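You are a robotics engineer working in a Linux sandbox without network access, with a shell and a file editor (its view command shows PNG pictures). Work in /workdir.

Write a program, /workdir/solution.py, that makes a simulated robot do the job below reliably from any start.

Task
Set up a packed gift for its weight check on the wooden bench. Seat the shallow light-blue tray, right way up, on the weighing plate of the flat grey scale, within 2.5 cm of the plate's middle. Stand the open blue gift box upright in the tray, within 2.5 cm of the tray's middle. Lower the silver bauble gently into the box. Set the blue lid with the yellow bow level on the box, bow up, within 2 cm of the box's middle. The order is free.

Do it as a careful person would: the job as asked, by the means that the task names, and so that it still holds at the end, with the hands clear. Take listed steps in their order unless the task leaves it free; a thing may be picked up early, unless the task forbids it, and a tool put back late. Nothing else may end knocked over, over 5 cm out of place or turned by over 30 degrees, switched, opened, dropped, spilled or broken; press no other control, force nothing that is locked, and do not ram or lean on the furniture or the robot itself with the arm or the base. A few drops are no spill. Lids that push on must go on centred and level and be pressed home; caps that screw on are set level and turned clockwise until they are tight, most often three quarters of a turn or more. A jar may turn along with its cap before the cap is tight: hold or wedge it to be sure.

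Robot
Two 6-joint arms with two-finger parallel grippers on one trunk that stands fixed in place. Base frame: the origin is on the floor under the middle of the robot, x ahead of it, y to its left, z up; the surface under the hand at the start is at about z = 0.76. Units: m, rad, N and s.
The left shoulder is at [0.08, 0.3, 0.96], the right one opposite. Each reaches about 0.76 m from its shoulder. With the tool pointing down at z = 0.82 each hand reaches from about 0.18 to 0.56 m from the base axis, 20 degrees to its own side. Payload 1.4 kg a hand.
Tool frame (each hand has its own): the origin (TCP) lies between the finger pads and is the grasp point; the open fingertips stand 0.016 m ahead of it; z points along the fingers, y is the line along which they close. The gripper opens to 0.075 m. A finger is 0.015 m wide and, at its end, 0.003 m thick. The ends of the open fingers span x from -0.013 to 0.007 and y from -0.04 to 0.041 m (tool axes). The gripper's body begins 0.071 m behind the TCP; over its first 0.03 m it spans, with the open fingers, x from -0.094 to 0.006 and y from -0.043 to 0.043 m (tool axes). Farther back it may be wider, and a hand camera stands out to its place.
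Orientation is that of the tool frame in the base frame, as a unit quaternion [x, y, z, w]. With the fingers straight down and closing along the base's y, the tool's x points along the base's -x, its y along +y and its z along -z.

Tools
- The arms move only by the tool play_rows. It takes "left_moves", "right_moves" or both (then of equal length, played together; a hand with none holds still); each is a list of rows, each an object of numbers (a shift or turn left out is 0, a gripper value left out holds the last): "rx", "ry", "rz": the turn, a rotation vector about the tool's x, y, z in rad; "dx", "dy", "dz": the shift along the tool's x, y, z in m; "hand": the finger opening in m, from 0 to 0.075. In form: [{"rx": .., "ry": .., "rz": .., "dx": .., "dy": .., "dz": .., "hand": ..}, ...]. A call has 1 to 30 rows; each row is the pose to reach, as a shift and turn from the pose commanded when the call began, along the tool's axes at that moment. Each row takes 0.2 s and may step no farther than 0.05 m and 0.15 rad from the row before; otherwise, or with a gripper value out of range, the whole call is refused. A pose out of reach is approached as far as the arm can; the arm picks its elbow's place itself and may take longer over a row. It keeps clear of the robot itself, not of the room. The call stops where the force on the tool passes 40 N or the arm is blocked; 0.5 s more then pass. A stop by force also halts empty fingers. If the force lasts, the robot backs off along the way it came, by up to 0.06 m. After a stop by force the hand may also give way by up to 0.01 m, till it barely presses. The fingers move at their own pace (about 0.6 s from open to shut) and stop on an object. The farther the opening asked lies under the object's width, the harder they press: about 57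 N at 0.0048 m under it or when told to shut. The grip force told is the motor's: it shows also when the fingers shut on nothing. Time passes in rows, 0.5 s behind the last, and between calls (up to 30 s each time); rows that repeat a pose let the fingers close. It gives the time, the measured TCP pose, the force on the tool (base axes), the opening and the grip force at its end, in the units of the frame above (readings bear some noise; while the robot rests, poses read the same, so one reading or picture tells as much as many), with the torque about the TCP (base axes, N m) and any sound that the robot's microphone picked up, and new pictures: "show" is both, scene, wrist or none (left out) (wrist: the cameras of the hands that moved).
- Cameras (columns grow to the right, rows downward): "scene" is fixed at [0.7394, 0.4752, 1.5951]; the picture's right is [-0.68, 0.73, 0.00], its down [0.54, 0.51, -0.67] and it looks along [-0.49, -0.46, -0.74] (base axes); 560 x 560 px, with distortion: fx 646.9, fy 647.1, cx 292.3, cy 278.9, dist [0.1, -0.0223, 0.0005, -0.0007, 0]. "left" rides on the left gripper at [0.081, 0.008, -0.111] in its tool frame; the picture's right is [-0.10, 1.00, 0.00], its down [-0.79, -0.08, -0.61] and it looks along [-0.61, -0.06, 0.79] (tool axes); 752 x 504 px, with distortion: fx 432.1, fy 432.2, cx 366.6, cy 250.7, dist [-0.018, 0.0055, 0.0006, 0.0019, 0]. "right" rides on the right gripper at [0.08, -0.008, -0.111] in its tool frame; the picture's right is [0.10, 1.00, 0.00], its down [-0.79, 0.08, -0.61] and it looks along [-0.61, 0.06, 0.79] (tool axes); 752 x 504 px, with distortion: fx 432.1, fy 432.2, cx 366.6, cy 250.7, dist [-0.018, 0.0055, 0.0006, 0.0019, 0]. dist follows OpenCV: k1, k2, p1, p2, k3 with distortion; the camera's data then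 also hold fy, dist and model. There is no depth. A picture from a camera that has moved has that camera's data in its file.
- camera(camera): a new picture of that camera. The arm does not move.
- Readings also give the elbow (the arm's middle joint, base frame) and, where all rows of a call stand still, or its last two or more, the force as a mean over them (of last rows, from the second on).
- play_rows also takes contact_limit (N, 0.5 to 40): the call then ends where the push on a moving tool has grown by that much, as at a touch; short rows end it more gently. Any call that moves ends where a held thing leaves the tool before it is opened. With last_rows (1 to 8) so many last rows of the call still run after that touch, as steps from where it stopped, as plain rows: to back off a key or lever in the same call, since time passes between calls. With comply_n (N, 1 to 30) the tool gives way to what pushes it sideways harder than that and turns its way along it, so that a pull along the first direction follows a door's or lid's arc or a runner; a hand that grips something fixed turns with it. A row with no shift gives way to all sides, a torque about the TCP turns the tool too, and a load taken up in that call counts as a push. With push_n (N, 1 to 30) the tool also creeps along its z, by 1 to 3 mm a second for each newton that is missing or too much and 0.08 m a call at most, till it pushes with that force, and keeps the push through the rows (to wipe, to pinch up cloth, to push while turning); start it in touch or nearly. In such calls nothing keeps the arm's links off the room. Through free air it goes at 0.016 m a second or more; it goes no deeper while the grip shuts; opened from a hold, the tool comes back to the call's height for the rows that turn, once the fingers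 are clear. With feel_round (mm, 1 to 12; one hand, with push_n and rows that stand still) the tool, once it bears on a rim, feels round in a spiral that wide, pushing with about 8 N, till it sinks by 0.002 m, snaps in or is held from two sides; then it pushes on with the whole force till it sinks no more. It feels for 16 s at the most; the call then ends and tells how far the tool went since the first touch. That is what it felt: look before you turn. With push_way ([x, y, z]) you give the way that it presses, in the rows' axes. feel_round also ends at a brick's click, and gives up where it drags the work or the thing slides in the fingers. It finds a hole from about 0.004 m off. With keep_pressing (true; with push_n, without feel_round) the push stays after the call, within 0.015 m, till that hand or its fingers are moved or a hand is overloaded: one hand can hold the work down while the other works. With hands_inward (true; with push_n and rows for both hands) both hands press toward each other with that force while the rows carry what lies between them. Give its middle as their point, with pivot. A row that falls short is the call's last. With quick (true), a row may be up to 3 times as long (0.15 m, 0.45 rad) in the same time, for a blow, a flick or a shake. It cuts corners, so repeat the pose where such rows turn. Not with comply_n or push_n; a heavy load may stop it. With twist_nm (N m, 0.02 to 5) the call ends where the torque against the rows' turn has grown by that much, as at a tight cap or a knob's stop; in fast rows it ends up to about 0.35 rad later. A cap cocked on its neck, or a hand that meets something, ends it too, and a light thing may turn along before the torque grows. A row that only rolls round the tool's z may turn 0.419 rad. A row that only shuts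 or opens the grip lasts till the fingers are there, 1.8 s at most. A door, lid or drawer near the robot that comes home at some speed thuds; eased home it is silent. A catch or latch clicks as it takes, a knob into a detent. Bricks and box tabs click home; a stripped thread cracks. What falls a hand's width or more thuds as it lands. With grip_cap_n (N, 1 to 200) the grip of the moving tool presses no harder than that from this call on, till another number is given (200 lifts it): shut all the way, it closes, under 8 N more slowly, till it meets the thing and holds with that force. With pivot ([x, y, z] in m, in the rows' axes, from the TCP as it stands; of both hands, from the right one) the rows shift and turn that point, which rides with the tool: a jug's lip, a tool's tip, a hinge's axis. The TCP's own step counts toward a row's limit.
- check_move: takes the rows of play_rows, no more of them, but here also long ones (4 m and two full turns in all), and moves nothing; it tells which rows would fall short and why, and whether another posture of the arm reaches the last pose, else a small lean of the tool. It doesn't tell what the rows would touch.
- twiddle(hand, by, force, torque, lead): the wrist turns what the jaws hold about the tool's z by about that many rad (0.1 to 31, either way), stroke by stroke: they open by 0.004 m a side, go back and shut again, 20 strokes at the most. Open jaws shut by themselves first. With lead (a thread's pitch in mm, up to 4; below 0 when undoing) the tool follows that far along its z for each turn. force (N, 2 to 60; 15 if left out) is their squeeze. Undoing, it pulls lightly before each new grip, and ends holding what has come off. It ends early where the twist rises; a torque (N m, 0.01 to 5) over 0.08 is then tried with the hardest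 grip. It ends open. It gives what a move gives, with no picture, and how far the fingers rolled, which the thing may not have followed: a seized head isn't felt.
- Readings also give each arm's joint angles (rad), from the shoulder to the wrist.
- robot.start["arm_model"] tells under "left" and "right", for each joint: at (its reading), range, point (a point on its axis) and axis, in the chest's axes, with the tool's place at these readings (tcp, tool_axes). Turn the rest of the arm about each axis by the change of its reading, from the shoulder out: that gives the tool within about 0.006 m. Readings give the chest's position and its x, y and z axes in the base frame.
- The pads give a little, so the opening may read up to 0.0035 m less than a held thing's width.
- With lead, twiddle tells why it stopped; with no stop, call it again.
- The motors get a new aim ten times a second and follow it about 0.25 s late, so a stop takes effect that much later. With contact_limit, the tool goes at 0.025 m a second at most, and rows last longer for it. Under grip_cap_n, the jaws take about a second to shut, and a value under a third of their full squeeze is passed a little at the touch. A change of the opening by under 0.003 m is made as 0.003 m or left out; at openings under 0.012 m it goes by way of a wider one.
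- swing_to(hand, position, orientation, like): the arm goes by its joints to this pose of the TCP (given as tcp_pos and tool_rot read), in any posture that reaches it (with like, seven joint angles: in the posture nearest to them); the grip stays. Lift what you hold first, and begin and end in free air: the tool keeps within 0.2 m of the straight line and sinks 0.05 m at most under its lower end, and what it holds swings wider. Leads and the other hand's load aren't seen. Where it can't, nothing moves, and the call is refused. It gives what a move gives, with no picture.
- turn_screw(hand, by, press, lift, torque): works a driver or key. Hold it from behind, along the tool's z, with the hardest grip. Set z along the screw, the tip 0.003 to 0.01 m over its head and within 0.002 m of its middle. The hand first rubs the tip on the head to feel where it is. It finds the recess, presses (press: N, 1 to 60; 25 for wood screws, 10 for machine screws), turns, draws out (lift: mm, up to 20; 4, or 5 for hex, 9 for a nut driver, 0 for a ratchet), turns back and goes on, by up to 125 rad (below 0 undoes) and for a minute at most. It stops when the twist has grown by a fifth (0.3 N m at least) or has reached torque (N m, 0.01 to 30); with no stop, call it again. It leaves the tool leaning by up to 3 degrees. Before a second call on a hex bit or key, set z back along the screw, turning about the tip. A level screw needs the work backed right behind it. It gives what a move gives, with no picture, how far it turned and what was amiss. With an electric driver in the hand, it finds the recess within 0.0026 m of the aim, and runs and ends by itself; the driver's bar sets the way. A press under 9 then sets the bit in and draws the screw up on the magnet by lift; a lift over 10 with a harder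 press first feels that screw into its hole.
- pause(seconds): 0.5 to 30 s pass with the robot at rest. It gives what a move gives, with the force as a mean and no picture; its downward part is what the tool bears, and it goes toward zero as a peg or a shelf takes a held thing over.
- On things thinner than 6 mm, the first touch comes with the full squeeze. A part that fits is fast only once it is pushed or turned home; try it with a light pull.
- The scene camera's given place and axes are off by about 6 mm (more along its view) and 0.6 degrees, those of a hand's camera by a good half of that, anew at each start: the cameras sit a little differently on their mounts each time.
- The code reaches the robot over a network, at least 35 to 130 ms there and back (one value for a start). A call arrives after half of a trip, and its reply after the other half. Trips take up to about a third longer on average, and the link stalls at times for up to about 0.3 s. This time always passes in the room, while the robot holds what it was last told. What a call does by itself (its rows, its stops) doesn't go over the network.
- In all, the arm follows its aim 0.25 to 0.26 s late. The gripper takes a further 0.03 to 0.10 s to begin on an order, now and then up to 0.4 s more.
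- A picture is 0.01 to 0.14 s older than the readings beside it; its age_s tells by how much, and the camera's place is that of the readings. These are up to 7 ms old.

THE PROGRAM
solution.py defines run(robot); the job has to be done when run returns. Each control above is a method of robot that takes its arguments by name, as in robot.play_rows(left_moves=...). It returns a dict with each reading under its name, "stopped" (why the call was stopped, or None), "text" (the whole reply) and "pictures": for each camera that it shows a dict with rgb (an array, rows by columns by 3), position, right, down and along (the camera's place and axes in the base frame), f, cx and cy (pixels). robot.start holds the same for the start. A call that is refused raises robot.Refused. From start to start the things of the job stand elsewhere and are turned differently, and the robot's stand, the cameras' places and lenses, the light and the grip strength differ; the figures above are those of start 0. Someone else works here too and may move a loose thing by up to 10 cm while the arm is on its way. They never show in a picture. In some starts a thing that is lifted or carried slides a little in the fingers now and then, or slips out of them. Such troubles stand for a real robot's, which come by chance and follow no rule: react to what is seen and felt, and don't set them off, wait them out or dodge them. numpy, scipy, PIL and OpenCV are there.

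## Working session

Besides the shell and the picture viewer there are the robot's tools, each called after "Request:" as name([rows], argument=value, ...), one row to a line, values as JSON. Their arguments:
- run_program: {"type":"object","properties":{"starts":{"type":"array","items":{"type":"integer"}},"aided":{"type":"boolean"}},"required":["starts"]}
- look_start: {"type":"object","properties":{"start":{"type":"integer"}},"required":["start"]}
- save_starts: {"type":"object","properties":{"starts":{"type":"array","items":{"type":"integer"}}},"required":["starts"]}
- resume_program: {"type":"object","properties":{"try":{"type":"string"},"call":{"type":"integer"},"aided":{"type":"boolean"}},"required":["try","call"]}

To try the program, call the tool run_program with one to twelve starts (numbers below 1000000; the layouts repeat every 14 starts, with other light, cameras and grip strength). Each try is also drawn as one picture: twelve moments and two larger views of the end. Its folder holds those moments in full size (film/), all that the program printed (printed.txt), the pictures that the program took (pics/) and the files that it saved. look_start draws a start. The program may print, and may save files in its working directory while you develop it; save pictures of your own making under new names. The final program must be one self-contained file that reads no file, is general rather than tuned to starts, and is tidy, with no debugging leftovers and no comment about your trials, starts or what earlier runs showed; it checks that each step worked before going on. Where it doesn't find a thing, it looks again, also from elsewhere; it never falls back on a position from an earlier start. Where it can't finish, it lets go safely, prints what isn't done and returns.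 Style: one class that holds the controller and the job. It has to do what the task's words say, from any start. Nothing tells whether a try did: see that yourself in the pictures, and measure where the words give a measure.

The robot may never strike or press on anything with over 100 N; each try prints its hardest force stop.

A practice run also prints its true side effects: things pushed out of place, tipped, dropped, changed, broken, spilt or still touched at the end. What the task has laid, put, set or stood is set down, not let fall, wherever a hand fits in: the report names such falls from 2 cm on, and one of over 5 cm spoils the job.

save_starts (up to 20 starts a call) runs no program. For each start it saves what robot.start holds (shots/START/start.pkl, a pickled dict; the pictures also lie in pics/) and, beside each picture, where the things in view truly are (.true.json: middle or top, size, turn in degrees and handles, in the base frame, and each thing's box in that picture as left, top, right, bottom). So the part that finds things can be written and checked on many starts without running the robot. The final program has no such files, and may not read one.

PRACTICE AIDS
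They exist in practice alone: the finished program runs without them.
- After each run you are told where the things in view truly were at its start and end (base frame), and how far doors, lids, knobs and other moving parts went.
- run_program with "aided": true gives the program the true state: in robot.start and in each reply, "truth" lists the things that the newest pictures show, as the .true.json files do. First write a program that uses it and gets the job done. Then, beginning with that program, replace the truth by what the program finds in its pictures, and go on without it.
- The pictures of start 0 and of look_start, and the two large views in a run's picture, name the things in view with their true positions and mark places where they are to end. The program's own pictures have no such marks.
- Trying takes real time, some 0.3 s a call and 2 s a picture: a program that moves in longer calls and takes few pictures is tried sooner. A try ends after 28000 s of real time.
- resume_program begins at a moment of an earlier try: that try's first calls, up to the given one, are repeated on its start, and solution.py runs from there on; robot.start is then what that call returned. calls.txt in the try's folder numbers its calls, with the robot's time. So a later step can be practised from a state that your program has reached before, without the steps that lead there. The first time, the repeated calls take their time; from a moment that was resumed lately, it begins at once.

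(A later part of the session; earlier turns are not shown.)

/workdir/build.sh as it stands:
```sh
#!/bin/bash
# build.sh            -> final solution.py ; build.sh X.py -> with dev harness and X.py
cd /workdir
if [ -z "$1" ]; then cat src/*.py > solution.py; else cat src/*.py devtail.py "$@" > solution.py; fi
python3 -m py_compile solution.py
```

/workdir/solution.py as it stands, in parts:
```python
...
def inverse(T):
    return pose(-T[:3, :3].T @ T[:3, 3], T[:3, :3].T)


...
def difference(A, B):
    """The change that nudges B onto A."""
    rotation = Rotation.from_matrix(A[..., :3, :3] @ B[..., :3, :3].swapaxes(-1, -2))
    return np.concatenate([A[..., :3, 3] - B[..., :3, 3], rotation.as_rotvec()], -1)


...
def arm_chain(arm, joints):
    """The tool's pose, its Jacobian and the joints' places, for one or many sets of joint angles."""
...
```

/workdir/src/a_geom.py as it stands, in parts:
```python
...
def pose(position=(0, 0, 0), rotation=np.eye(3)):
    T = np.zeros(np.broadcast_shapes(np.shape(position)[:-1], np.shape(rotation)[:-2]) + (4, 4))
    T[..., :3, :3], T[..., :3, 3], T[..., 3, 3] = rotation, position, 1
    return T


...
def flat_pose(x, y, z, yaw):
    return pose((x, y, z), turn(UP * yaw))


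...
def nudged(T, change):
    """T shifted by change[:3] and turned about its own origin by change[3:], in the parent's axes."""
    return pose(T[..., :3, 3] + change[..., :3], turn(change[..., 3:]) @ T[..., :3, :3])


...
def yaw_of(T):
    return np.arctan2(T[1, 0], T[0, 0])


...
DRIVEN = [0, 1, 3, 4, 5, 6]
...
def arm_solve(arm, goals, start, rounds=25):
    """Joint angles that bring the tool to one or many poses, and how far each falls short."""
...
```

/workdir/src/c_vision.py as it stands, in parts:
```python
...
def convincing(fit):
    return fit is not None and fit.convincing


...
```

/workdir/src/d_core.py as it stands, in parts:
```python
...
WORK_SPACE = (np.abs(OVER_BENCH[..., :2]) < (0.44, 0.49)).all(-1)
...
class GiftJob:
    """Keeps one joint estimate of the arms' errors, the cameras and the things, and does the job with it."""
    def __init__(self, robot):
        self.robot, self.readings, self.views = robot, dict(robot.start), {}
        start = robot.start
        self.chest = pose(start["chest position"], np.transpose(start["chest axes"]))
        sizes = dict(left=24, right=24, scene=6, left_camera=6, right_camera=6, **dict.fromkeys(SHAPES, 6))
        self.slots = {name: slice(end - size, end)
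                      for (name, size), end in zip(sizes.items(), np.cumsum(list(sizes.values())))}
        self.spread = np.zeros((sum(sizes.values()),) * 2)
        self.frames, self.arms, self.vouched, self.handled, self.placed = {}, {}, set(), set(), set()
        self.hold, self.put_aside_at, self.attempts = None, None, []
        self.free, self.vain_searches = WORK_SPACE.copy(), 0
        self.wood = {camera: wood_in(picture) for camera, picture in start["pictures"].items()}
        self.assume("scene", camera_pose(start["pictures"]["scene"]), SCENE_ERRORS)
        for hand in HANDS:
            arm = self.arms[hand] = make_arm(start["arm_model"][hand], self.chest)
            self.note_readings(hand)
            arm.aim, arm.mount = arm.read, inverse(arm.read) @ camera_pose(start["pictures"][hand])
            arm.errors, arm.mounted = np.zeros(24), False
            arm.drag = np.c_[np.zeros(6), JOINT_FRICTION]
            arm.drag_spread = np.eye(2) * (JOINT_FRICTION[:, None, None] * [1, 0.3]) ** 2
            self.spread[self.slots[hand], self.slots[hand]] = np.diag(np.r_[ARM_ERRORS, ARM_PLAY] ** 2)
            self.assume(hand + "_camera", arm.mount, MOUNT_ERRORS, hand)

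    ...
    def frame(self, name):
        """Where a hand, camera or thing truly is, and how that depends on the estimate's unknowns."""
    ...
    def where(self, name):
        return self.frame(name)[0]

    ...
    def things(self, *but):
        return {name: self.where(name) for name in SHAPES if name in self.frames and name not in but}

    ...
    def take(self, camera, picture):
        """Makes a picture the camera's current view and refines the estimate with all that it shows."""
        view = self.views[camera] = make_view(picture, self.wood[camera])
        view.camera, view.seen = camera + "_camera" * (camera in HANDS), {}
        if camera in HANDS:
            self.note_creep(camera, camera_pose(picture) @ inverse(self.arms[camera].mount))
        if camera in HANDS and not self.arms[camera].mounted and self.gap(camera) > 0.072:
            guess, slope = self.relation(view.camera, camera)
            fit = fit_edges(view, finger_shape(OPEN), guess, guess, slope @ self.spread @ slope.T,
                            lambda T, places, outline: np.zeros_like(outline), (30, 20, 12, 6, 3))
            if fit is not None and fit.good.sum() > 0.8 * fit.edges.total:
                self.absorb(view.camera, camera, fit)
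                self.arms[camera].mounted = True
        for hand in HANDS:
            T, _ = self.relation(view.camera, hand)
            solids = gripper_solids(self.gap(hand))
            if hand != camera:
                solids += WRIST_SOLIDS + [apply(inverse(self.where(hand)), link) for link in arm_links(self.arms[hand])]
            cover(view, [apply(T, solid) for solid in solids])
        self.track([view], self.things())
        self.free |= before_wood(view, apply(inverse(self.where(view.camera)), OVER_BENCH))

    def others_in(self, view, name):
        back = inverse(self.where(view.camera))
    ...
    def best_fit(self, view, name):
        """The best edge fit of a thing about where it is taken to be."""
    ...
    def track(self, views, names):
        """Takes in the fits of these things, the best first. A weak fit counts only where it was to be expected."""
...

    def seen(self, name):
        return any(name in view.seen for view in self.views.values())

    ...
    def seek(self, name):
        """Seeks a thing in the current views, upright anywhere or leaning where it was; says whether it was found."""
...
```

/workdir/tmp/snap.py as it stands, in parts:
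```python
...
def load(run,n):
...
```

View /workdir/tmp/a.png

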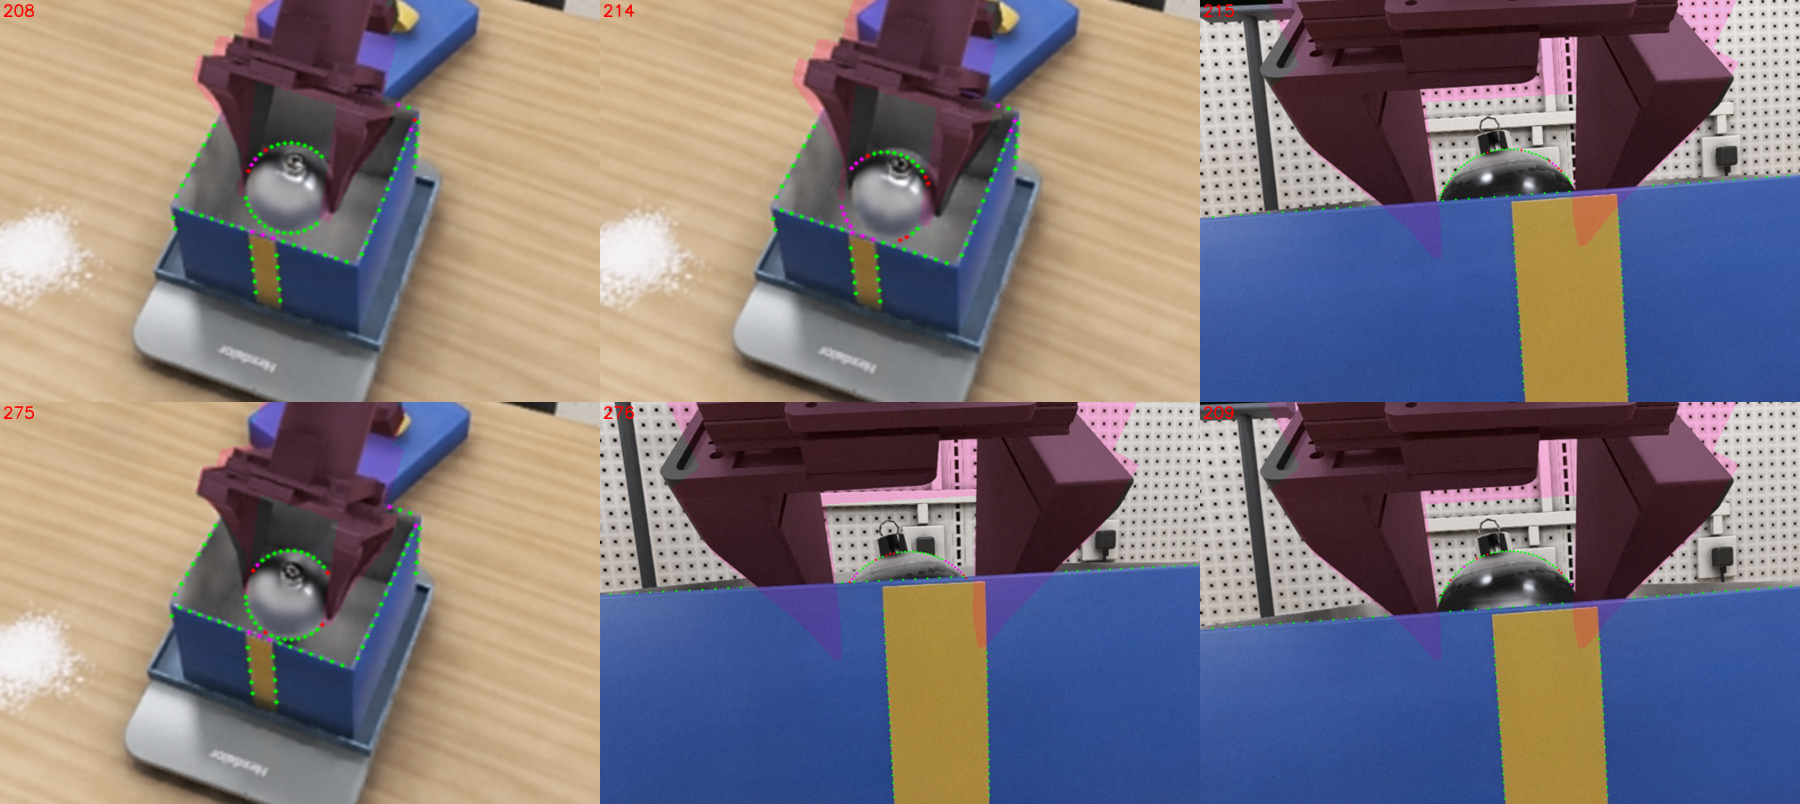

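```bash
cd /workdir && python3 - <<'EOF'
import pickle,glob,numpy as np
for d in sorted(glob.glob('runs/03[23]_*')+glob.glob('runs/04[01]_*')):
    try:L=pickle.load(open(d+'/log.pkl','rb'))
    except Exception as e:print(d,'nolog');continue
    R=[(o[h+'_joint angles'][3],n+1,h,o[h+'_finger_gap'],np.linalg.norm(o[h+'_force'])) for n,(name,k,o) in enumerate(L) if name=='play_rows' for h in ('left','right') if h+'_moves' in k]
    R.sort();st=[(n+1,o['stopped'][:60]) for n,(name,k,o) in enumerate(L) if o.get('stopped') and 'held thing' not in o['stopped']]
    print(d[5:],int(d.split('start')[1])%14,'min elbow %.2f #%d %s gap %.3f F%.0f'%R[0],'n<0.6:',sum(r[0]<0.6 for r in R),'maxF %.0f'%max(r[4] for r in R),st)
EOF
```

```text
032_start101 3 min elbow 0.56 #191 left gap 0.065 F4 n<0.6: 5 maxF 13 []
032_start102 4 min elbow 0.52 #24 left gap 0.001 F2 n<0.6: 12 maxF 15 []
032_start103 5 min elbow 0.63 #205 left gap 0.036 F8 n<0.6: 0 maxF 15 []
032_start107 9 min elbow 0.52 #146 left gap 0.065 F2 n<0.6: 2 maxF 13 []
032_start108 10 min elbow 0.68 #296 left gap 0.026 F6 n<0.6: 0 maxF 12 []
032_start109 11 min elbow 0.64 #204 left gap 0.059 F2 n<0.6: 0 maxF 10 []
032_start111 13 min elbow 0.61 #24 left gap 0.001 F10 n<0.6: 0 maxF 13 []
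033_start112 0 min elbow 0.78 #92 right gap 0.003 F7 n<0.6: 0 maxF 14 []
033_start113 1 min elbow 0.86 #135 left gap 0.075 F8 n<0.6: 0 maxF 9 []
033_start114 2 min elbow 0.78 #75 right gap 0.022 F6 n<0.6: 0 maxF 13 []
033_start115 3 min elbow 0.69 #30 left gap 0.001 F4 n<0.6: 0 maxF 13 []
033_start118 6 min elbow 0.50 #118 left gap 0.059 F7 n<0.6: 5 maxF 15 []
033_start119 7 min elbow 0.30 #79 left gap 0.001 F6 n<0.6: 45 maxF 16 []
033_start120 8 min elbow 0.81 #25 left gap 0.001 F3 n<0.6: 0 maxF 13 []
033_start124 12 min elbow 0.65 #116 left gap 0.066 F2 n<0.6: 0 maxF 9 []
040_start0 0 min elbow 0.76 #88 right gap 0.022 F8 n<0.6: 0 maxF 11 []
040_start1 1 min elbow 0.87 #198 right gap 0.036 F6 n<0.6: 0 maxF 13 []
040_start12 12 min elbow 0.58 #153 left gap 0.066 F2 n<0.6: 1 maxF 11 []
040_start2 2 min elbow 0.87 #135 left gap 0.059 F5 n<0.6: 0 maxF 8 []
040_start3 3 min elbow 0.66 #167 right gap 0.075 F2 n<0.6: 0 maxF 10 []
040_start4 4 min elbow 0.61 #127 left gap 0.059 F4 n<0.6: 0 maxF 12 []
040_start5 5 min elbow 0.33 #253 left gap 0.017 F2 n<0.6: 5 maxF 15 []
040_start6 6 min elbow 0.87 #157 left gap 0.066 F2 n<0.6: 0 maxF 13 []
041_start10 10 min elbow 0.45 #213 left gap 0.059 F10 n<0.6: 11 maxF 10 [(216, 'stopped in row 8 (left hand): the force on the tool passed i'), (279, 'stopped in row 13 (left hand): the force on the tool passed ')]
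041_start4 4 min elbow 0.59 #178 right gap 0.065 F3 n<0.6: 1 maxF 11 []
```

```bash
cd /workdir && python3 - <<'EOF'
import pickle,numpy as np
np.set_printoptions(precision=1,suppress=True,linewidth=200)
L=pickle.load(open('/workdir/runs/041_start10/log.pkl','rb'))
for n in (210,211,212,213,216,277,279):
    name,k,o=L[n-1]
    print(n,o['time_s'],o['left_tcp_pos'],o['left_elbow'])
    R=np.array([[r[c] for c in ('dx','dy','dz','rx','ry','rz')] for r in k['left_moves']])*[1000,1000,1000,57.3,57.3,57.3]
    print(R[[0,1,2,3,len(R)//2,-1]] if n not in (216,279) else R)
    if n in(216,279):print(o['text'][:400])
EOF
grep -n "JOINT_" src/a_geom.py; sed -n '/^def burden/,/^$/p' src/a_geom.py
```

```text
210 489.4 [0.646, -0.0279, 0.8871] [0.2829, 0.1519, 1.0511]
[[-6.   0.7 -2.8 -0.2 -0.9  0. ]
 [-5.7  0.3 -1.9 -0.2 -1.  -0.1]
 [-6.   0.3 -1.5 -0.1 -1.1 -0.1]
 [-6.5  0.3 -0.6 -0.1 -1.3 -0.2]
 [-7.7  0.3  1.6  0.  -1.9 -0.5]
 [-8.5  0.3  3.1  0.1 -2.3 -0.8]]
211 491.4 [0.6413, -0.025, 0.8685] [0.284, 0.151, 1.0489]
[[ 2.2 -1.6 -1.1 -0.1  0.5  0.4]
 [ 2.2 -1.6 -1.1 -0.1  0.5  0.4]
 [ 3.  -1.5 -0.9 -0.2  0.6  0.5]
 [ 4.5 -1.1 -0.5 -0.2  0.8  0.5]
 [ 4.5 -1.1 -0.5 -0.2  0.8  0.5]
 [ 6.5 -0.7  0.1 -0.3  1.   0.7]]
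212 494.0 [0.6437, -0.0267, 0.8765] [0.2859, 0.15, 1.0399]
[[ 5.7  0.5  3.  -0.3  0.4  0.5]
 [ 5.7  0.7  3.  -0.3  0.4  0.7]
 [ 4.7  0.6  2.5 -0.3  0.4  0.7]
 [ 2.4  0.3  1.4 -0.2  0.2  0.6]
 [-2.9 -0.3 -1.3 -0.1 -0.3  0.6]
 [-6.8 -0.7 -3.3  0.  -0.6  0.5]]
213 496.2 [0.6445, -0.0271, 0.8835] [0.286, 0.1499, 1.042]
[[10.1 -0.4  7.3 -0.3  0.9  0. ]
 [ 9.5 -0.2  6.3 -0.4  1.   0.1]
 [ 8.8 -0.2  5.8 -0.3  1.   0.1]
 [ 7.6 -0.2  4.9 -0.3  0.9  0.1]
 [ 6.3 -0.2  3.9 -0.3  0.9  0. ]
 [ 4.9 -0.2  2.8 -0.3  0.8  0. ]]
216 501.2 [0.6318, -0.0157, 0.8326] [0.2901, 0.1479, 1.0249]
[[ 2.9  0.7  2.5 -0.3  0.2 -0.1]
 [ 5.8  1.5  5.  -0.6  0.4 -0.2]
 [ 5.6  2.1  5.3 -0.7  0.4 -0.3]
 [ 5.3  2.7  5.8 -0.8  0.4 -0.5]
 [ 5.2  3.5  6.3 -1.   0.5 -0.7]
 [ 5.2  3.9  6.6 -1.1  0.6 -0.9]
 [ 5.4  4.1  6.7 -1.3  0.8 -1.1]
 [ 5.8  4.3  6.7 -1.4  0.9 -1.2]
 [ 6.2  4.7  6.6 -1.5  0.9 -1.4]
 [ 6.6  5.   6.4 -1.6  1.  -1.5]
 [ 6.9  5.2  6.3 -1.7  1.1 -1.7]
 [ 7.2  5.4  6.2 -1.7  1.1 -1.7]
 [ 7.3  5.6  6.1 -1.8  1.1 -1.8]
 [ 7.4  5.6  6.1 -1.8  1.1 -1.8]
 [ 7.4  5.6  6.1 -1.8  1.1 -1.8]]
time_s: 501.2
left_tcp_pos: [0.6318, -0.0157, 0.8326]
left_tool_rot: [0.037, 0.917, 0.014, 0.396]
left_force: [6.3, -4.9, -3.1]
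left_wrist_torque: [0.02, 0.03, 0.08]
left_finger_gap: 0.0591
left_grip_force: 9.7
left_joint angles: [0.585, 1.321, 0.0, 0.456, 0.641, 1.981, 0.346]
left_elbow: [0.2901, 0.1479, 1.0249]
right_tcp_pos: [0.2728, -0.2668, 0.979]
right_tool_rot: [-0.157, 0.982, 0.013, 0.106]
277 648.2 [0.6337, -0.0255, 0.8394] [0.2869, 0.1519, 1.0431]
[[ 5.7  1.5  3.5 -0.6  0.5  0.3]
 [11.4  3.   7.6 -1.2  1.   0.7]
 [12.1  2.2  7.7 -1.2  1.   0.9]
 [13.7  1.2  8.5 -1.2  1.   1.1]
 [31.  -0.1 22.4 -1.6  1.6  1.7]
 [39.4  0.5 29.6 -1.9  1.9  1.9]]
279 652.5 [0.6223, -0.0157, 0.8422] [0.29, 0.1509, 1.0329]
[[-11.3  -0.5  -6.1   0.5  -1.   -0.7]
 [-19.8  -0.5 -11.5   0.9  -1.6  -1.3]
 [-21.2  -0.3 -13.    0.9  -1.6  -1.3]
 [ -7.8   1.3  -5.    0.4   0.1  -0.7]
 [-12.6   1.9  -9.9   0.4   0.2  -0.8]
 [-17.2   2.6 -14.4   0.4   0.2  -0.8]
 [-20.6   2.9 -17.7   0.5   0.3  -0.9]
 [-23.6   3.3 -20.6   0.5   0.3  -0.9]
 [-25.8   3.7 -23.    0.5   0.4  -0.9]
 [-27.3   4.  -24.7   0.5   0.4  -0.9]
 [-28.2   4.2 -25.7   0.5   0.4  -1. ]
 [-28.5   4.2 -26.1   0.5   0.4  -1. ]
 [-28.6   4.3 -26.2   0.5   0.4  -1. ]]
time_s: 652.5
left_tcp_pos: [0.6223, -0.0157, 0.8422]
left_tool_rot: [0.062, 0.928, -0.006, 0.368]
left_force: [3.3, -2.0, -1.9]
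left_wrist_torque: [0.02, 0.08, -0.02]
left_finger_gap: 0.066
left_grip_force: 0.1
left_joint angles: [0.574, 1.29, 0.0, 0.452, 0.707, 1.901, 0.321]
left_elbow: [0.29, 0.1509, 1.0329]
right_tcp_pos: [0.2727, -0.2667, 0.979]
right_tool_rot: [-0.157, 0.982, 0.013, 0.106]
r
114:JOINT_FRICTION = np.array([0.004, 0.015, 0.007, 0.006, 0.005, 0.0045])
115:JOINT_JERK = np.array([0.0006, 0.002, 0.004, 0.003, 0.001, 0.001])
116:JOINT_JUMP = np.array([0.002, 0.01, 0.009, 0.0035, 0.003, 0.004])
def burden(arm, tools):
    """How each joint's sag and friction scale with the reach."""
    reach = np.linalg.norm(tools[..., :2, 3] - arm.points[0, :2], axis=-1)
    return np.where(np.arange(6) == 1, 0.25 + 1.3 * reach[..., None], 1.0)
```

```bash
cd /workdir && python3 - <<'EOF'
p='src/d_core.py';s=open(p).read()
s=s.replace('''        self.track([view], self.things())
        self.free |=''','''        self.track([view], self.things())
        if "scale" in view.seen and all(frame.parent != "scale" for frame in self.frames.values()):
            self.face_scale(view)
        self.free |=''')
s=s.replace('''    def seen(self, name):''','''    def face_scale(self, view):
        """The scale's outline is the same both ways round; the edges of its display tell which end is its front."""
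        scale, counts = self.frames["scale"], []
        ways_round = [scale.pose, scale.pose @ flat_pose(0, 0, 0, np.pi)]
        for scale.pose in ways_round:
            fit = self.best_fit(view, "scale")
            counts.append(np.sum(fit.edges.number[fit.good] % 2) if convincing(fit) else 0)
        scale.pose = ways_round[int(counts[1] > 5 + 2 * counts[0])]

    def seen(self, name):''')
open(p,'w').write(s)
EOF
cat > tmp/t65.py <<'EOF'
exec(open('/workdir/tmp/snap.py').read().split("if __name__")[0])
import os
from multiprocessing import Pool
def counts(j,view):
    scale=j.frames['scale'];P=scale.pose;out=[]
    if np.cos(yaw_of(P)+np.pi/2)<0:P=P@flat_pose(0,0,0,np.pi)
    for scale.pose in (P,P@flat_pose(0,0,0,np.pi)):
        f=j.best_fit(view,'scale');out.append(int(np.sum(f.edges.number[f.good]%2)) if convincing(f) else 0)
    return tuple(out)
def one(d):
    run=os.path.basename(d);out=[]
    for f in sorted(glob.glob(d+'/snap[0-9][0-9][0-9].pkl')):
        n=int(f[-7:-4])
        j,camera,pic=load(run,n)
        if 'scale' not in j.frames or any(fr.parent=='scale' for fr in j.frames.values()):break
        j.take(camera,pic);v=j.views[camera]
        if 'scale' in v.seen:out.append((camera[0],n)+counts(j,v))
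    return run,out
if __name__=='__main__':
    with Pool(os.cpu_count()) as p:
        for run,out in p.imap(one,sorted(glob.glob('runs/03[23]_*')+glob.glob('runs/04[01]_*'))):
            print(run,len(out),'first',[o[2] for o in out[:3]],'max wrong',max(o[3] for o in out),'weak',sum(o[2]<6 for o in out),flush=True)
EOF
nproc; time timeout 560 python3 tmp/t65.py
```

```text
2
032_start101 32 first [8, 0, 0] max wrong 1 weak 11
032_start102 20 first [16, 0, 13] max wrong 0 weak 7
032_start103 22 first [16, 10, 0] max wrong 0 weak 8
032_start107 23 first [14, 11, 0] max wrong 0 weak 9
032_start108 95 first [14, 0, 8] max wrong 3 weak 34
032_start109 43 first [14, 14, 0] max wrong 5 weak 12
032_start111 22 first [16, 6, 0] max wrong 0 weak 7
033_start112 24 first [16, 9, 10] max wrong 17 weak 0
033_start113 18 first [4, 4, 0] max wrong 1 weak 18
033_start114 19 first [16, 22, 17] max wrong 1 weak 9
033_start115 22 first [16, 0, 0] max wrong 0 weak 5
033_start118 21 first [18, 0, 0] max wrong 0 weak 8
033_start119 59 first [14, 2, 1] max wrong 1 weak 14
033_start120 22 first [14, 6, 17] max wrong 0 weak 4
033_start124 22 first [16, 20, 13] max wrong 12 weak 0
040_start0 21 first [16, 10, 18] max wrong 1 weak 6
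040_start1 17 first [14, 0, 3] max wrong 4 weak 11
040_start12 22 first [18, 21, 11] max wrong 0 weak 4
040_start2 19 first [16, 11, 13] max wrong 0 weak 9
040_start3 22 first [16, 0, 0] max wrong 0 weak 5
040_start4 19 first [14, 0, 10] max wrong 0 weak 7
040_start5 22 first [18, 11, 0] max wrong 0 weak 9
040_start6 18 first [8, 0, 0] max wrong 0 weak 11
041_start10 32 first [14, 2, 6] max wrong 1 weak 8
041_start4 19 first [14, 0, 10] max wrong 1 weak 7
real	6m22.651s
user	10m56.841s
sys	0m2.587s
```

```bash
cd /workdir && python3 - <<'EOF'
p='src/d_core.py';s=open(p).read()
a=s.index('    def face_scale');b=s.index('    def seen(self, name)')
s=s[:a]+'''    def face_scale(self, view):
        """The scale's outline is the same both ways round, so it is taken to face the way in which the pictures so far
        have shown most of its display's edges."""
        scale = self.frames["scale"]
        ways_round = [scale.pose, scale.pose @ flat_pose(0, 0, 0, np.pi)]
        for T in ways_round:
            scale.pose = T
            fit = self.best_fit(view, "scale")
            if convincing(fit):
                self.display_side -= T[:3, 1] * np.sum(fit.edges.number[fit.good] % 2)
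        scale.pose = min(ways_round, key=lambda T: T[:3, 1] @ self.display_side)

'''+s[b:]
s=s.replace('''if "scale" in view.seen and all(frame.parent != "scale" for frame in self.frames.values()):''','''if "scale" in view.seen and not any(self.frames[name].parent for name in self.things()):''')
s=s.replace('''        self.free, self.vain_searches = WORK_SPACE.copy(), 0
''','''        self.free, self.vain_searches = WORK_SPACE.copy(), 0
        # Till the pictures tell otherwise, the scale's display is on the side of the one who works at it.
        self.display_side = np.array([-3.0, 0.0, 0.0])
''')
open(p,'w').write(s)
EOF
grep -n "face_scale\|display_side" src/*.py; ls shots | wc -l
cat > tmp/t66.py <<'EOF'
exec(open('/workdir/tmp/off.py').read())
import os
from multiprocessing import Pool
def one(i):
    s=pickle.load(open(f'/workdir/shots/{i}/start.pkl','rb'));j=GiftJob(SimpleNamespace(start=s))
    for c in s['pictures']:j.take(c,s['pictures'][c])
    if not j.seek('scale'):return i,'notfound'
    y0=round(np.degrees(yaw_of(j.where('scale'))))
    j.frames['scale'].pose=j.frames['scale'].pose@flat_pose(0,0,0,np.pi)
    out=[]
    for c in s['pictures']:
        j.take(c,s['pictures'][c]);out.append(round(j.display_side[0]))
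    return i,y0,round(np.degrees(yaw_of(j.where('scale')))),out
if __name__=='__main__':
    with Pool(2) as p:
        print(*p.map(one,sorted(int(d) for d in os.listdir('/workdir/shots'))),sep=' ')
EOF
time OMP_NUM_THREADS=1 timeout 560 python3 tmp/t66.py
```

```text
src/d_core.py:90:        self.display_side = np.array([-3.0, 0.0, 0.0])
src/d_core.py:234:            self.face_scale(view)
src/d_core.py:274:    def face_scale(self, view):
src/d_core.py:283:                self.display_side -= T[:3, 1] * np.sum(fit.edges.number[fit.good] % 2)
src/d_core.py:284:        scale.pose = min(ways_round, key=lambda T: T[:3, 1] @ self.display_side)
61
(0, -90, -90, [-19, -19, -19]) (1, -90, -90, [-17, -17, -38]) (2, -90, -90, [-19, -19, -24]) (3, -90, -90, [-19, -44, -44]) (4, -90, -90, [-17, -42, -42]) (5, -90, -90, [-21, -28, -58]) (6, -90, -90, [-11, -11, -35]) (7, -90, -90, [-21, -21, -49]) (8, -90, -90, [-19, -19, -19]) (9, -91, -91, [-3, -22, -22]) (10, -91, -91, [-17, -17, -17]) (11, -90, -90, [-15, -29, -40]) (12, -90, -90, [-21, -21, -21]) (13, -90, -90, [-15, -15, -32]) (14, -90, -90, [-19, -19, -19]) (15, -90, -90, [-17, -17, -36]) (16, -90, -90, [-17, -19, -22]) (17, -90, -90, [-3, -26, -26]) (18, -90, -90, [-21, -41, -41]) (19, -90, -90, [-18, -28, -63]) (20, -90, -90, [-20, -20, -47]) (21, -91, -91, [-17, -17, -32]) (22, -90, -90, [-18, -18, -18]) (23, -90, -90, [-17, -33, -33]) (24, -90, -90, [-19, -50, -50]) (25, -90, -90, [-14, -28, -38]) (26, -90, -90, [-21, -21, -21]) (27, -90, -90, [-17, -17, -42]) (28, -91, -91, [-17, -17, -22]) (29, -90, -90, [-19, -21, -45]) (30, -90, -90, [-19, -19, -19]) (31, -90, -90, [-18, -34, -37]) (32, -90, -90, [-15, -40, -40]) (33, -90, -90, [-12, -12, -43]) (34, -90, -90, [-21, -21, -42]) (35, -90, -90, [-13, -13, -34]) (36, -90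, -90, [-17, -17, -17]) (37, -90, -90, [-18, -33, -33]) (38, -90, -90, [-17, -50, -50]) (39, -90, -90, [-15, -27, -36]) (40, -90, -90, [-16, -16, -27]) (41, -90, -90, [-14, -14, -33]) (42, -90, -90, [-19, -19, -19]) (43, -90, -90, [-10, -10, -27]) (44, -90, -90, [-19, -18, -18]) (45, -90, -90, [-13, -38, -38]) (46, -90, -90, [-19, -49, -49]) (47, -90, -90, [-17, -17, -52]) (48, -90, -90, [-21, -21, -44]) (49, -90, -90, [-15, -15, -38]) (50, -90, -90, [-7, -7, -7]) (51, -90, -90, [-17, -17, -43]) (52, -90, -90, [-19, -48, -48]) (53, -90, -90, [-15, -22, -30]) (54, -90, -90, [-21, -21, -32]) (55, -90, -90, [-20, -20, -37]) (56, -90, -90, [-19, -19, -19]) (57, -90, -90, [-14, -14, -35]) (58, -89, -89, [-3, -3, -3]) (59, -90, -90, [-18, -39, -39]) (131, -90, -90, [-19, -27, -58])
real	1m28.759s
user	2m45.695s
sys	0m2.675s
```

```bash
cd /workdir && sed -n 214,218p runs/041_start10/calls.txt | cut -c1-150; python3 - <<'EOF'
import pickle
L=pickle.load(open('/workdir/runs/041_start10/log.pkl','rb'))
rows=L[215][1]['left_moves']
open('/workdir/solution.py','w').write('''
ROWS=%r
def run(robot):
    K=('left_tcp_pos','left_force','left_joint angles')
    print([robot.start[k] for k in K if k in robot.start])
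    last=dict.fromkeys(ROWS[0],0.0)
    for i in (1,3,5,7,9,14):
        r=ROWS[i];o=robot.play_rows(left_moves=[{k:r[k]-last[k] for k in r}]*2);last=r
        print(i,[o[k] for k in K],o['stopped'])
        if o['stopped']:print(o['text'][-500:]);break
    robot.camera(camera='scene')
'''%rows)
EOF
```

```text
214 496.2 s camera
215 497.3 s camera
216 501.2 s play_rows
217 505.8 s play_rows
218 512.7 s play_rows
```

Request:
resume_program(try="041_start10", call=215, aided=true)

```text
start 10: the program ran to its end; ended at 500 s after 4 calls; force stops 1, the hardest at 40 N; side effects: bauble is still touched; picture: runs/042_start10/film.png
truly, at the start (base frame, m): weighing tray middle [0.436, 0.245, 0.766], turned -90.0 degrees; parcel scale pan top [0.658, -0.02, 0.778], turned -90.0 degrees; gift box middle [0.546, -0.282, 0.808], turned -106.0 degrees; weighing tray floor top [0.436, 0.245, 0.762], turned -90.0 degrees; round bauble middle [0.709, 0.174, 0.797], turned 94.0 degrees; box lid middle [0.406, -0.044, 0.786], turned 67.0 degrees; tall glitter penguin middle [0.682, 0.351, 0.942], turned -98.0 degrees; parcel scale tare button middle [0.554, -0.075, 0.779], slid to -0.0 (shut 0.0, open 0.002); stock card middle [0.625, -0.45, 0.76], turned -87.0 degrees; ink pad middle [0.75, -0.38, 0.768], turned -90.0 degrees; parcel scale middle [0.64, -0.02, 0.769], turned -90.0 degrees
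truly, at the end (base frame, m): weighing tray middle [0.623, -0.019, 0.785], turned -91.0 degrees; gift box middle [0.623, -0.012, 0.83], turned -93.0 degrees; round bauble middle [0.64, -0.003, 0.837], turned 96.0 degrees; box lid middle [0.406, -0.044, 0.786], turned 67.0 degrees; parcel scale middle [0.64, -0.02, 0.769], turned -90.0 degrees; parcel scale tare button middle [0.554, -0.075, 0.779], slid to -0.0 (shut 0.0, open 0.002); top right bench drawer middle [0.57, 0.12, 0.629], slid to 0.0 (shut 0.0, open 0.42); print key middle [0.963, -0.11, 0.849], slid to -0.0 (shut 0.0, open 0.002); tall glitter penguin middle [0.683, 0.355, 0.942], turned -98.0 degrees; ticket printer middle [1.01, -0.08, 0.804], turned -90.0 degrees; ink pad middle [0.75, -0.38, 0.768], turned -90.0 degrees; middle right bench drawer middle [0.57, 0.12, 0.442], slid to 0.0 (shut 0.0, open 0.42); data cable middle [1.034, 0.078, 0.764]
truly, parts that move: parcel scale tare button slides from 0 (shut) to 2 (open) mm: -0 at the start, -0 to 0.8 on the way, -0 at the end; print key slides from 0 (shut) to 2 (open) mm: -0 at the start, -0 to -0 on the way, -0 at the end; top right bench drawer slides from 0 (shut) to 420 (open) mm: 0 at the start, 0 to 0 on the way, 0 at the end; middle right bench drawer slides from 0 (shut) to 420 (open) mm: 0 at the start, 0 to 0 on the way, 0 at the end
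[[0.6447, -0.0273, 0.8835], [-7.3, 5.7, -0.3], [0.586, 1.255, 0.0, 0.447, 0.595, 1.969, 0.332]]
1 [[0.6433, -0.0268, 0.8765], [-15.9, 10.4, -0.4], [0.588, 1.269, 0.0, 0.438, 0.604, 1.974, 0.335]] None
3 [[0.6403, -0.0227, 0.8639], [-14.0, 9.5, -2.1], [0.585, 1.279, 0.0, 0.454, 0.611, 1.972, 0.333]] None
5 [[0.6344, -0.0163, 0.8413], [11.0, -7.9, -1.2], [0.585, 1.29, 0.0, 0.496, 0.606, 1.986, 0.34]] stopped in row 2 (left hand): the force on the tool passed its limit at 40 N (the readings are from after the stop); the commanded pose is now the measured one
ht_grip_force: 0.0
right_joint angles: [0.168, -0.25, 0.0, 2.032, 1.147, 1.548, -0.147]
right_elbow: [0.0151, -0.3079, 1.216]
left joints allow a turn about the tool's z of: [0.175, -1.745]
chest position: [-0.0, -0.0, 0.9599]
chest axes: [[1.0, 0.0, 0.0], [0.0, 1.0, 0.0], [0.0, 0.0, 1.0]]
heard: click
stops so far: 1, the hardest at 40 N
stopped in row 2 (left hand): the force on the tool passed its limit at 40 N (the readings are from after the stop); the commanded pose is now the measured one
```

```bash
cd /workdir && ./build.sh && cat > tmp/t67.py <<'EOF'
exec(open('/workdir/tmp/snap.py').read().split("if __name__")[0])
np.set_printoptions(precision=3,suppress=True,linewidth=200)
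run=sys.argv[1];a,b=int(sys.argv[2]),int(sys.argv[3]);hand=sys.argv[4]
L=pickle.load(open(glob.glob(f'/workdir/runs/{run}*')[0]+'/log.pkl','rb'))
j,camera,pic=load(run,a);arm=j.arms[hand];aim=arm.aim
print('drag',arm.drag.T,'limits',arm.limits)
for n in range(a+1,b+1):
    name,k,o=L[n-1]
    if name!='play_rows':continue
    A=[aim@nudged(np.eye(4),np.array([r[c] for c in ('dx','dy','dz','rx','ry','rz')])) for r in k[hand+'_moves']]
    aim=A[-1];q=np.array(o[hand+'_joint angles'])[DRIVEN]
    Q,sh=arm_solve(arm,np.array(A),q)
    print(n,'aim',aim[:3,3],'read',o[hand+'_tcp_pos'],'q_aim',Q[-1],'q',q,'aim elbow range %.2f %.2f short %.4f'%(Q[:,2].min(),Q[:,2].max(),sh.max()),o[hand+'_force'])
EOF
python3 tmp/t67.py 041_start10 206 216 left; python3 tmp/t67.py 041_start10 270 279 left
```

```text
drag [[-0.    -0.003 -0.002 -0.002  0.006 -0.001]
 [ 0.004  0.014  0.007  0.008  0.009  0.006]] limits [[-2.583 -1.536  0.035 -1.536  0.035 -2.059]
 [ 3.019  2.059  3.054  1.536  3.107  2.059]]
207 aim [ 0.64  -0.024  0.877] read [0.6395, -0.0267, 0.8832] q_aim [0.583 1.224 0.518 0.58  1.958 0.341] q [0.588 1.203 0.546 0.555 1.962 0.335] aim elbow range 0.52 1.13 short 0.0000 [-3.2, 2.1, -0.1]
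210 aim [ 0.648 -0.024  0.882] read [0.646, -0.0279, 0.8871] q_aim [0.58  1.213 0.547 0.519 1.967 0.336] q [0.585 1.218 0.517 0.543 1.963 0.335] aim elbow range 0.52 0.55 short 0.0000 [2.9, -2.3, 1.2]
211 aim [ 0.644 -0.024  0.877] read [0.6413, -0.025, 0.8685] q_aim [0.584 1.223 0.536 0.542 1.969 0.336] q [0.586 1.227 0.555 0.532 1.969 0.335] aim elbow range 0.53 0.54 short 0.0000 [6.2, -5.4, 0.4]
212 aim [ 0.645 -0.025  0.884] read [0.6437, -0.0267, 0.8765] q_aim [0.585 1.231 0.497 0.563 1.973 0.324] q [0.586 1.262 0.456 0.592 1.969 0.332] aim elbow range 0.50 0.54 short 0.0000 [7.3, -5.8, -0.4]
213 aim [ 0.645 -0.025  0.879] read [0.6445, -0.0271, 0.8835] q_aim [0.586 1.266 0.439 0.602 1.974 0.33 ] q [0.586 1.255 0.449 0.595 1.969 0.332] aim elbow range 0.44 0.47 short 0.0000 [-9.0, 4.8, -1.2]
216 aim [ 0.645 -0.02   0.869] read [0.6318, -0.0157, 0.8326] q_aim [0.58  1.332 0.329 0.677 1.992 0.37 ] q [0.585 1.321 0.456 0.641 1.981 0.346] aim elbow range 0.26 0.43 short 0.0000 [6.3, -4.9, -3.1]
drag [[ 0.001  0.023 -0.012  0.015  0.005 -0.004]
 [ 0.004  0.014  0.006  0.008  0.009  0.006]] limits [[-2.583 -1.536  0.035 -1.536  0.035 -2.059]
 [ 3.019  2.059  3.054  1.536  3.107  2.059]]
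271 aim [ 0.626 -0.017  0.853] read [0.6293, -0.0207, 0.8731] q_aim [0.573 1.24  0.526 0.647 1.898 0.325] q [0.574 1.201 0.546 0.623 1.897 0.326] aim elbow range 0.53 1.05 short 0.0000 [-7.3, 4.3, -0.2]
274 aim [ 0.633 -0.023  0.865] read [0.634, -0.0246, 0.8745] q_aim [0.571 1.228 0.526 0.609 1.889 0.321] q [0.572 1.208 0.539 0.599 1.885 0.325] aim elbow range 0.53 0.53 short 0.0000 [1.9, -1.3, 0.2]
277 aim [ 0.629 -0.022  0.816] read [0.6337, -0.0255, 0.8394] q_aim [0.583 1.297 0.562 0.551 1.918 0.311] q [0.578 1.253 0.581 0.532 1.904 0.318] aim elbow range 0.52 0.56 short 0.0000 [-7.7, 5.5, 0.4]
278 aim [ 0.629 -0.022  0.816] read [0.6347, -0.0257, 0.8389] q_aim [0.583 1.297 0.562 0.551 1.918 0.311] q [0.579 1.264 0.562 0.538 1.906 0.318] aim elbow range 0.56 0.56 short 0.0000 [-7.5, 5.6, -0.2]
279 aim [ 0.63  -0.019  0.855] read [0.6223, -0.0157, 0.8422] q_aim [0.573 1.334 0.33  0.748 1.901 0.322] q [0.574 1.29  0.452 0.707 1.901 0.321] aim elbow range 0.33 0.55 short 0.0000 [3.3, -2.0, -1.9]
```

```bash
cd /workdir && ./build.sh && cat >> solution.py <<'EOF'

def run(robot):
    import pickle
    np.set_printoptions(precision=3,suppress=True,linewidth=200)
    frames,arms,spread,readings=pickle.loads(pickle.load(open('/workdir/runs/041_start10/snap215.pkl','rb'))[2])
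    arm=arms['left'];aim=arm.aim;q=arm_solve(arm,aim,arm.joints)[0]
    def go(q1,n=4):
        nonlocal aim,q
        A=arm_chain(arm,np.linspace(q,q1,n+1)[1:])[0];A=np.concatenate([A,A[-1:],A[-1:]])
        steps=difference(inverse(aim)@A,np.eye(4))
        o=robot.play_rows(left_moves=[dict(zip(("dx","dy","dz","rx","ry","rz"),s.tolist())) for s in steps])
        aim=A[-1];q=q1
        print('aim',q1,aim[:3,3],'read',np.array(o['left_joint angles'])[DRIVEN],o['left_tcp_pos'],o['left_force'],o['stopped'])
        return o['stopped']
    go(q+[0,-0.2,0.1,0.1,0,0],10)
    robot.camera(camera='scene')
    for e in (0.5,0.46,0.43,0.4,0.37,0.34,0.3,0.25):
        q1=q.copy();q1[2]=e
        if go(q1):break
    robot.camera(camera='scene')
EOF
```

```text
(no output)
```

Request:
resume_program(try="041_start10", call=215, aided=true)

```text
start 10: the program ran to its end; ended at 508 s after 7 calls; force stops 1, the hardest at 40 N; side effects: bauble is still touched; picture: runs/043_start10/film.png
truly, at the start (base frame, m): weighing tray middle [0.436, 0.245, 0.766], turned -90.0 degrees; parcel scale pan top [0.658, -0.02, 0.778], turned -90.0 degrees; gift box middle [0.546, -0.282, 0.808], turned -106.0 degrees; weighing tray floor top [0.436, 0.245, 0.762], turned -90.0 degrees; round bauble middle [0.709, 0.174, 0.797], turned 94.0 degrees; box lid middle [0.406, -0.044, 0.786], turned 67.0 degrees; tall glitter penguin middle [0.682, 0.351, 0.942], turned -98.0 degrees; parcel scale tare button middle [0.554, -0.075, 0.779], slid to -0.0 (shut 0.0, open 0.002); stock card middle [0.625, -0.45, 0.76], turned -87.0 degrees; ink pad middle [0.75, -0.38, 0.768], turned -90.0 degrees; parcel scale middle [0.64, -0.02, 0.769], turned -90.0 degrees
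truly, at the end (base frame, m): weighing tray middle [0.626, -0.021, 0.785], turned -90.0 degrees; gift box middle [0.628, -0.018, 0.83], turned -90.0 degrees; weighing tray floor top [0.626, -0.021, 0.781], turned -90.0 degrees; round bauble middle [0.636, -0.005, 0.965], turned 94.0 degrees; gift box top [0.627, -0.018, 0.785], turned -90.0 degrees; box lid middle [0.406, -0.044, 0.786], turned 67.0 degrees; parcel scale middle [0.64, -0.02, 0.769], turned -90.0 degrees; parcel scale tare button middle [0.554, -0.075, 0.779], slid to -0.0 (shut 0.0, open 0.002); top right bench drawer middle [0.57, 0.12, 0.629], slid to 0.0 (shut 0.0, open 0.42); tall glitter penguin middle [0.683, 0.355, 0.942], turned -98.0 degrees; print key middle [0.963, -0.11, 0.849], slid to -0.0 (shut 0.0, open 0.002); ticket printer middle [1.01, -0.08, 0.804], turned -90.0 degrees; ink pad middle [0.75, -0.38, 0.768], turned -90.0 degrees
truly, parts that move: parcel scale tare button slides from 0 (shut) to 2 (open) mm: -0 at the start, -0 to -0 on the way, -0 at the end; top right bench drawer slides from 0 (shut) to 420 (open) mm: 0 at the start, 0 to 0 on the way, 0 at the end; print key slides from 0 (shut) to 2 (open) mm: -0 at the start, -0 to -0 on the way, -0 at the end
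aim [0.586 1.066 0.539 0.702 1.974 0.33 ] [ 0.624 -0.012  0.952] read [0.586 1.091 0.531 0.71  1.969 0.332] [0.6229, -0.0127, 0.9386] [7.7, -5.2, 0.1] None
aim [0.586 1.066 0.5   0.702 1.974 0.33 ] [ 0.628 -0.014  0.967] read [0.586 1.07  0.468 0.719 1.97  0.332] [0.6284, -0.0158, 0.9751] [-9.8, 6.9, -3.0] None
aim [0.586 1.066 0.46  0.702 1.974 0.33 ] [ 0.632 -0.017  0.983] read [0.586 1.073 0.449 0.716 1.972 0.33 ] [0.6308, -0.0171, 0.9816] [-4.6, 2.6, -1.6] None
aim [0.586 1.066 0.43  0.702 1.974 0.33 ] [ 0.634 -0.019  0.995] read [0.586 1.063 0.443 0.698 1.972 0.33 ] [0.6334, -0.0188, 0.9918] [-5.6, 3.6, -1.7] None
aim [0.586 1.066 0.4   0.702 1.974 0.33 ] [ 0.637 -0.02   1.008] read [0.586 1.094 0.436 0.733 1.97  0.332] [0.6295, -0.0164, 0.9704] [10.1, -6.7, 1.6] stopped in row 6 (left hand): the force on the tool passed its limit at 40 N (the readings are from after the stop); the commanded pose is now the measured one
```

```bash
cd /workdir && ./build.sh && sed -n 100,160p src/a_geom.py; python3 - <<'EOF'
import pickle,numpy as np,glob
np.set_printoptions(precision=3,suppress=True,linewidth=200)
for i in (0,10,5):
    s=pickle.load(open(f'/workdir/shots/{i}/start.pkl','rb'));m=s['arm_model']['left']
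    J=m['joints'] if 'joints' in m else m
    if i==0:print(m)
    P=np.array([j['point'] for j in J]);
    print(i,[j['range'] for j in J])
for d,r in (('033_start119',range(70,90)),('040_start5',range(246,258)),('032_start102',range(20,28))):
    L=pickle.load(open(f'/workdir/runs/{d}/log.pkl','rb'))
    print(d)
    for n in r:
        name,k,o=L[n-1]
        if 'left_moves' in k:print(' ',n,o['left_joint angles'],o['left_tcp_pos'],o['left_force'])
EOF
```

```text
def wrapped(angle, period=2 * np.pi):
    return (angle + period / 2) % period - period / 2


def hand_axes(heading, tilt):
    """Fingers that close level and point down, raised by tilt toward the heading."""
    return turn(UP * heading) @ turn([0, -tilt, 0]) @ np.diag([-1.0, 1.0, -1.0])


# ---------------------------------------------------------------- arms

HANDS = ("left", "right")
DRIVEN = [0, 1, 3, 4, 5, 6]
JOINT_FRICTION = np.array([0.004, 0.015, 0.007, 0.006, 0.005, 0.0045])
JOINT_JERK = np.array([0.0006, 0.002, 0.004, 0.003, 0.001, 0.001])
JOINT_JUMP = np.array([0.002, 0.01, 0.009, 0.0035, 0.003, 0.004])


def make_arm(model, chest):
    axes = np.array(model["axis"])[DRIVEN]
    return SimpleNamespace(
        points=apply(chest, model["point"])[DRIVEN],
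        axes=axes / np.linalg.norm(axes, axis=1, keepdims=True) @ chest[:3, :3].T,
        at=np.array(model["at"])[DRIVEN], limits=np.array(model["range"])[DRIVEN].T,
        tool=chest @ pose(model["tcp"], Rotation.from_matrix(np.transpose(model["tool_axes"])).as_matrix()))


def arm_chain(arm, joints):
    """The tool's pose, its Jacobian and the joints' places, for one or many sets of joint angles."""
    T, points, axes = pose(np.zeros(joints.shape[:-1] + (3,))), [], []
    for point, axis, angle in zip(arm.points, arm.axes, (joints - arm.at).T):
        points.append(T[..., :3, :3] @ point + T[..., :3, 3])
        axes.append(T[..., :3, :3] @ axis)
        rotation = turn(np.multiply.outer(angle, axis))
        T = T @ pose(point - rotation @ point, rotation)
    T, points, axes = T @ arm.tool, np.stack(points, -2), np.stack(axes, -2)
    return T, np.concatenate([np.cross(axes, T[..., None, :3, 3] - points), axes], -1).swapaxes(-1, -2), points


def burden(arm, tools):
    """How each joint's sag and friction scale with the reach."""
    reach = np.linalg.norm(tools[..., :2, 3] - arm.points[0, :2], axis=-1)
    return np.where(np.arange(6) == 1, 0.25 + 1.3 * reach[..., None], 1.0)


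def arm_solve(arm, goals, start, rounds=25):
    """Joint angles that bring the tool to one or many poses, and how far each falls short."""
    joints, weight = np.broadcast_to(start, goals.shape[:-2] + (6,)), np.repeat([1, 0.2], 3)
    for _ in range(rounds):
        T, jacobian, _ = arm_chain(arm, joints)
        error, slope = difference(goals, T) * weight, jacobian * weight[:, None]
        short = np.linalg.norm(error, axis=-1)
        if short.max() < 1e-5:
            break
        back = slope.swapaxes(-1, -2)
        step = np.linalg.solve(back @ slope + (1e-5 + 0.02 * short[..., None, None]) * np.eye(6),
                               back @ error[..., None])[..., 0]
        joints = np.clip(joints + step / np.maximum(np.abs(step).max(-1, keepdims=True) / 0.4, 1), *arm.limits)
    return joints, short

{'at': [0.00436, 0.466, 0.0, 1.627, 1.0458, 1.5783, -0.00349], 'range': [[-2.58309, 3.01942], [-1.53589, 2.05949], [0.0, 0.0], [0.03491, 3.05433], [-1.53589, 1.53589], [0.03491, 3.10669], [-2.05949, 2.05949]], 'point': [[0.06, 0.3, -0.0409], [0.08, 0.2999, 0.0], [0.08, 0.2999, 0.0], [0.1986, 0.2994, 0.2359], [0.4409, 0.2983, 0.1657], [0.4806, 0.2981, 0.0918], [0.4412, 0.2986, 0.0564]], 'axis': [[0.0, 0.0, -1.0], [0.0044, 1.0, 0.0], [0.0, 0.0, 0.0], [0.0044, 1.0, 0.0], [0.0044, 1.0, 0.0], [1.0, -0.0044, 0.0029], [-0.003, -0.0075, 1.0]], 'slides': [False, False, False, False, False, False, False], 'tcp': [0.3976, 0.2999, -0.0747], 'tool_axes': [[-1.0, 0.008, -0.0029], [0.008, 0.9999, 0.0075], [0.003, 0.0075, -1.0]]}Traceback (most recent call last):
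  File "<stdin>", line 7, in <module>
TypeError: string indices must be integers, not 'str'
```

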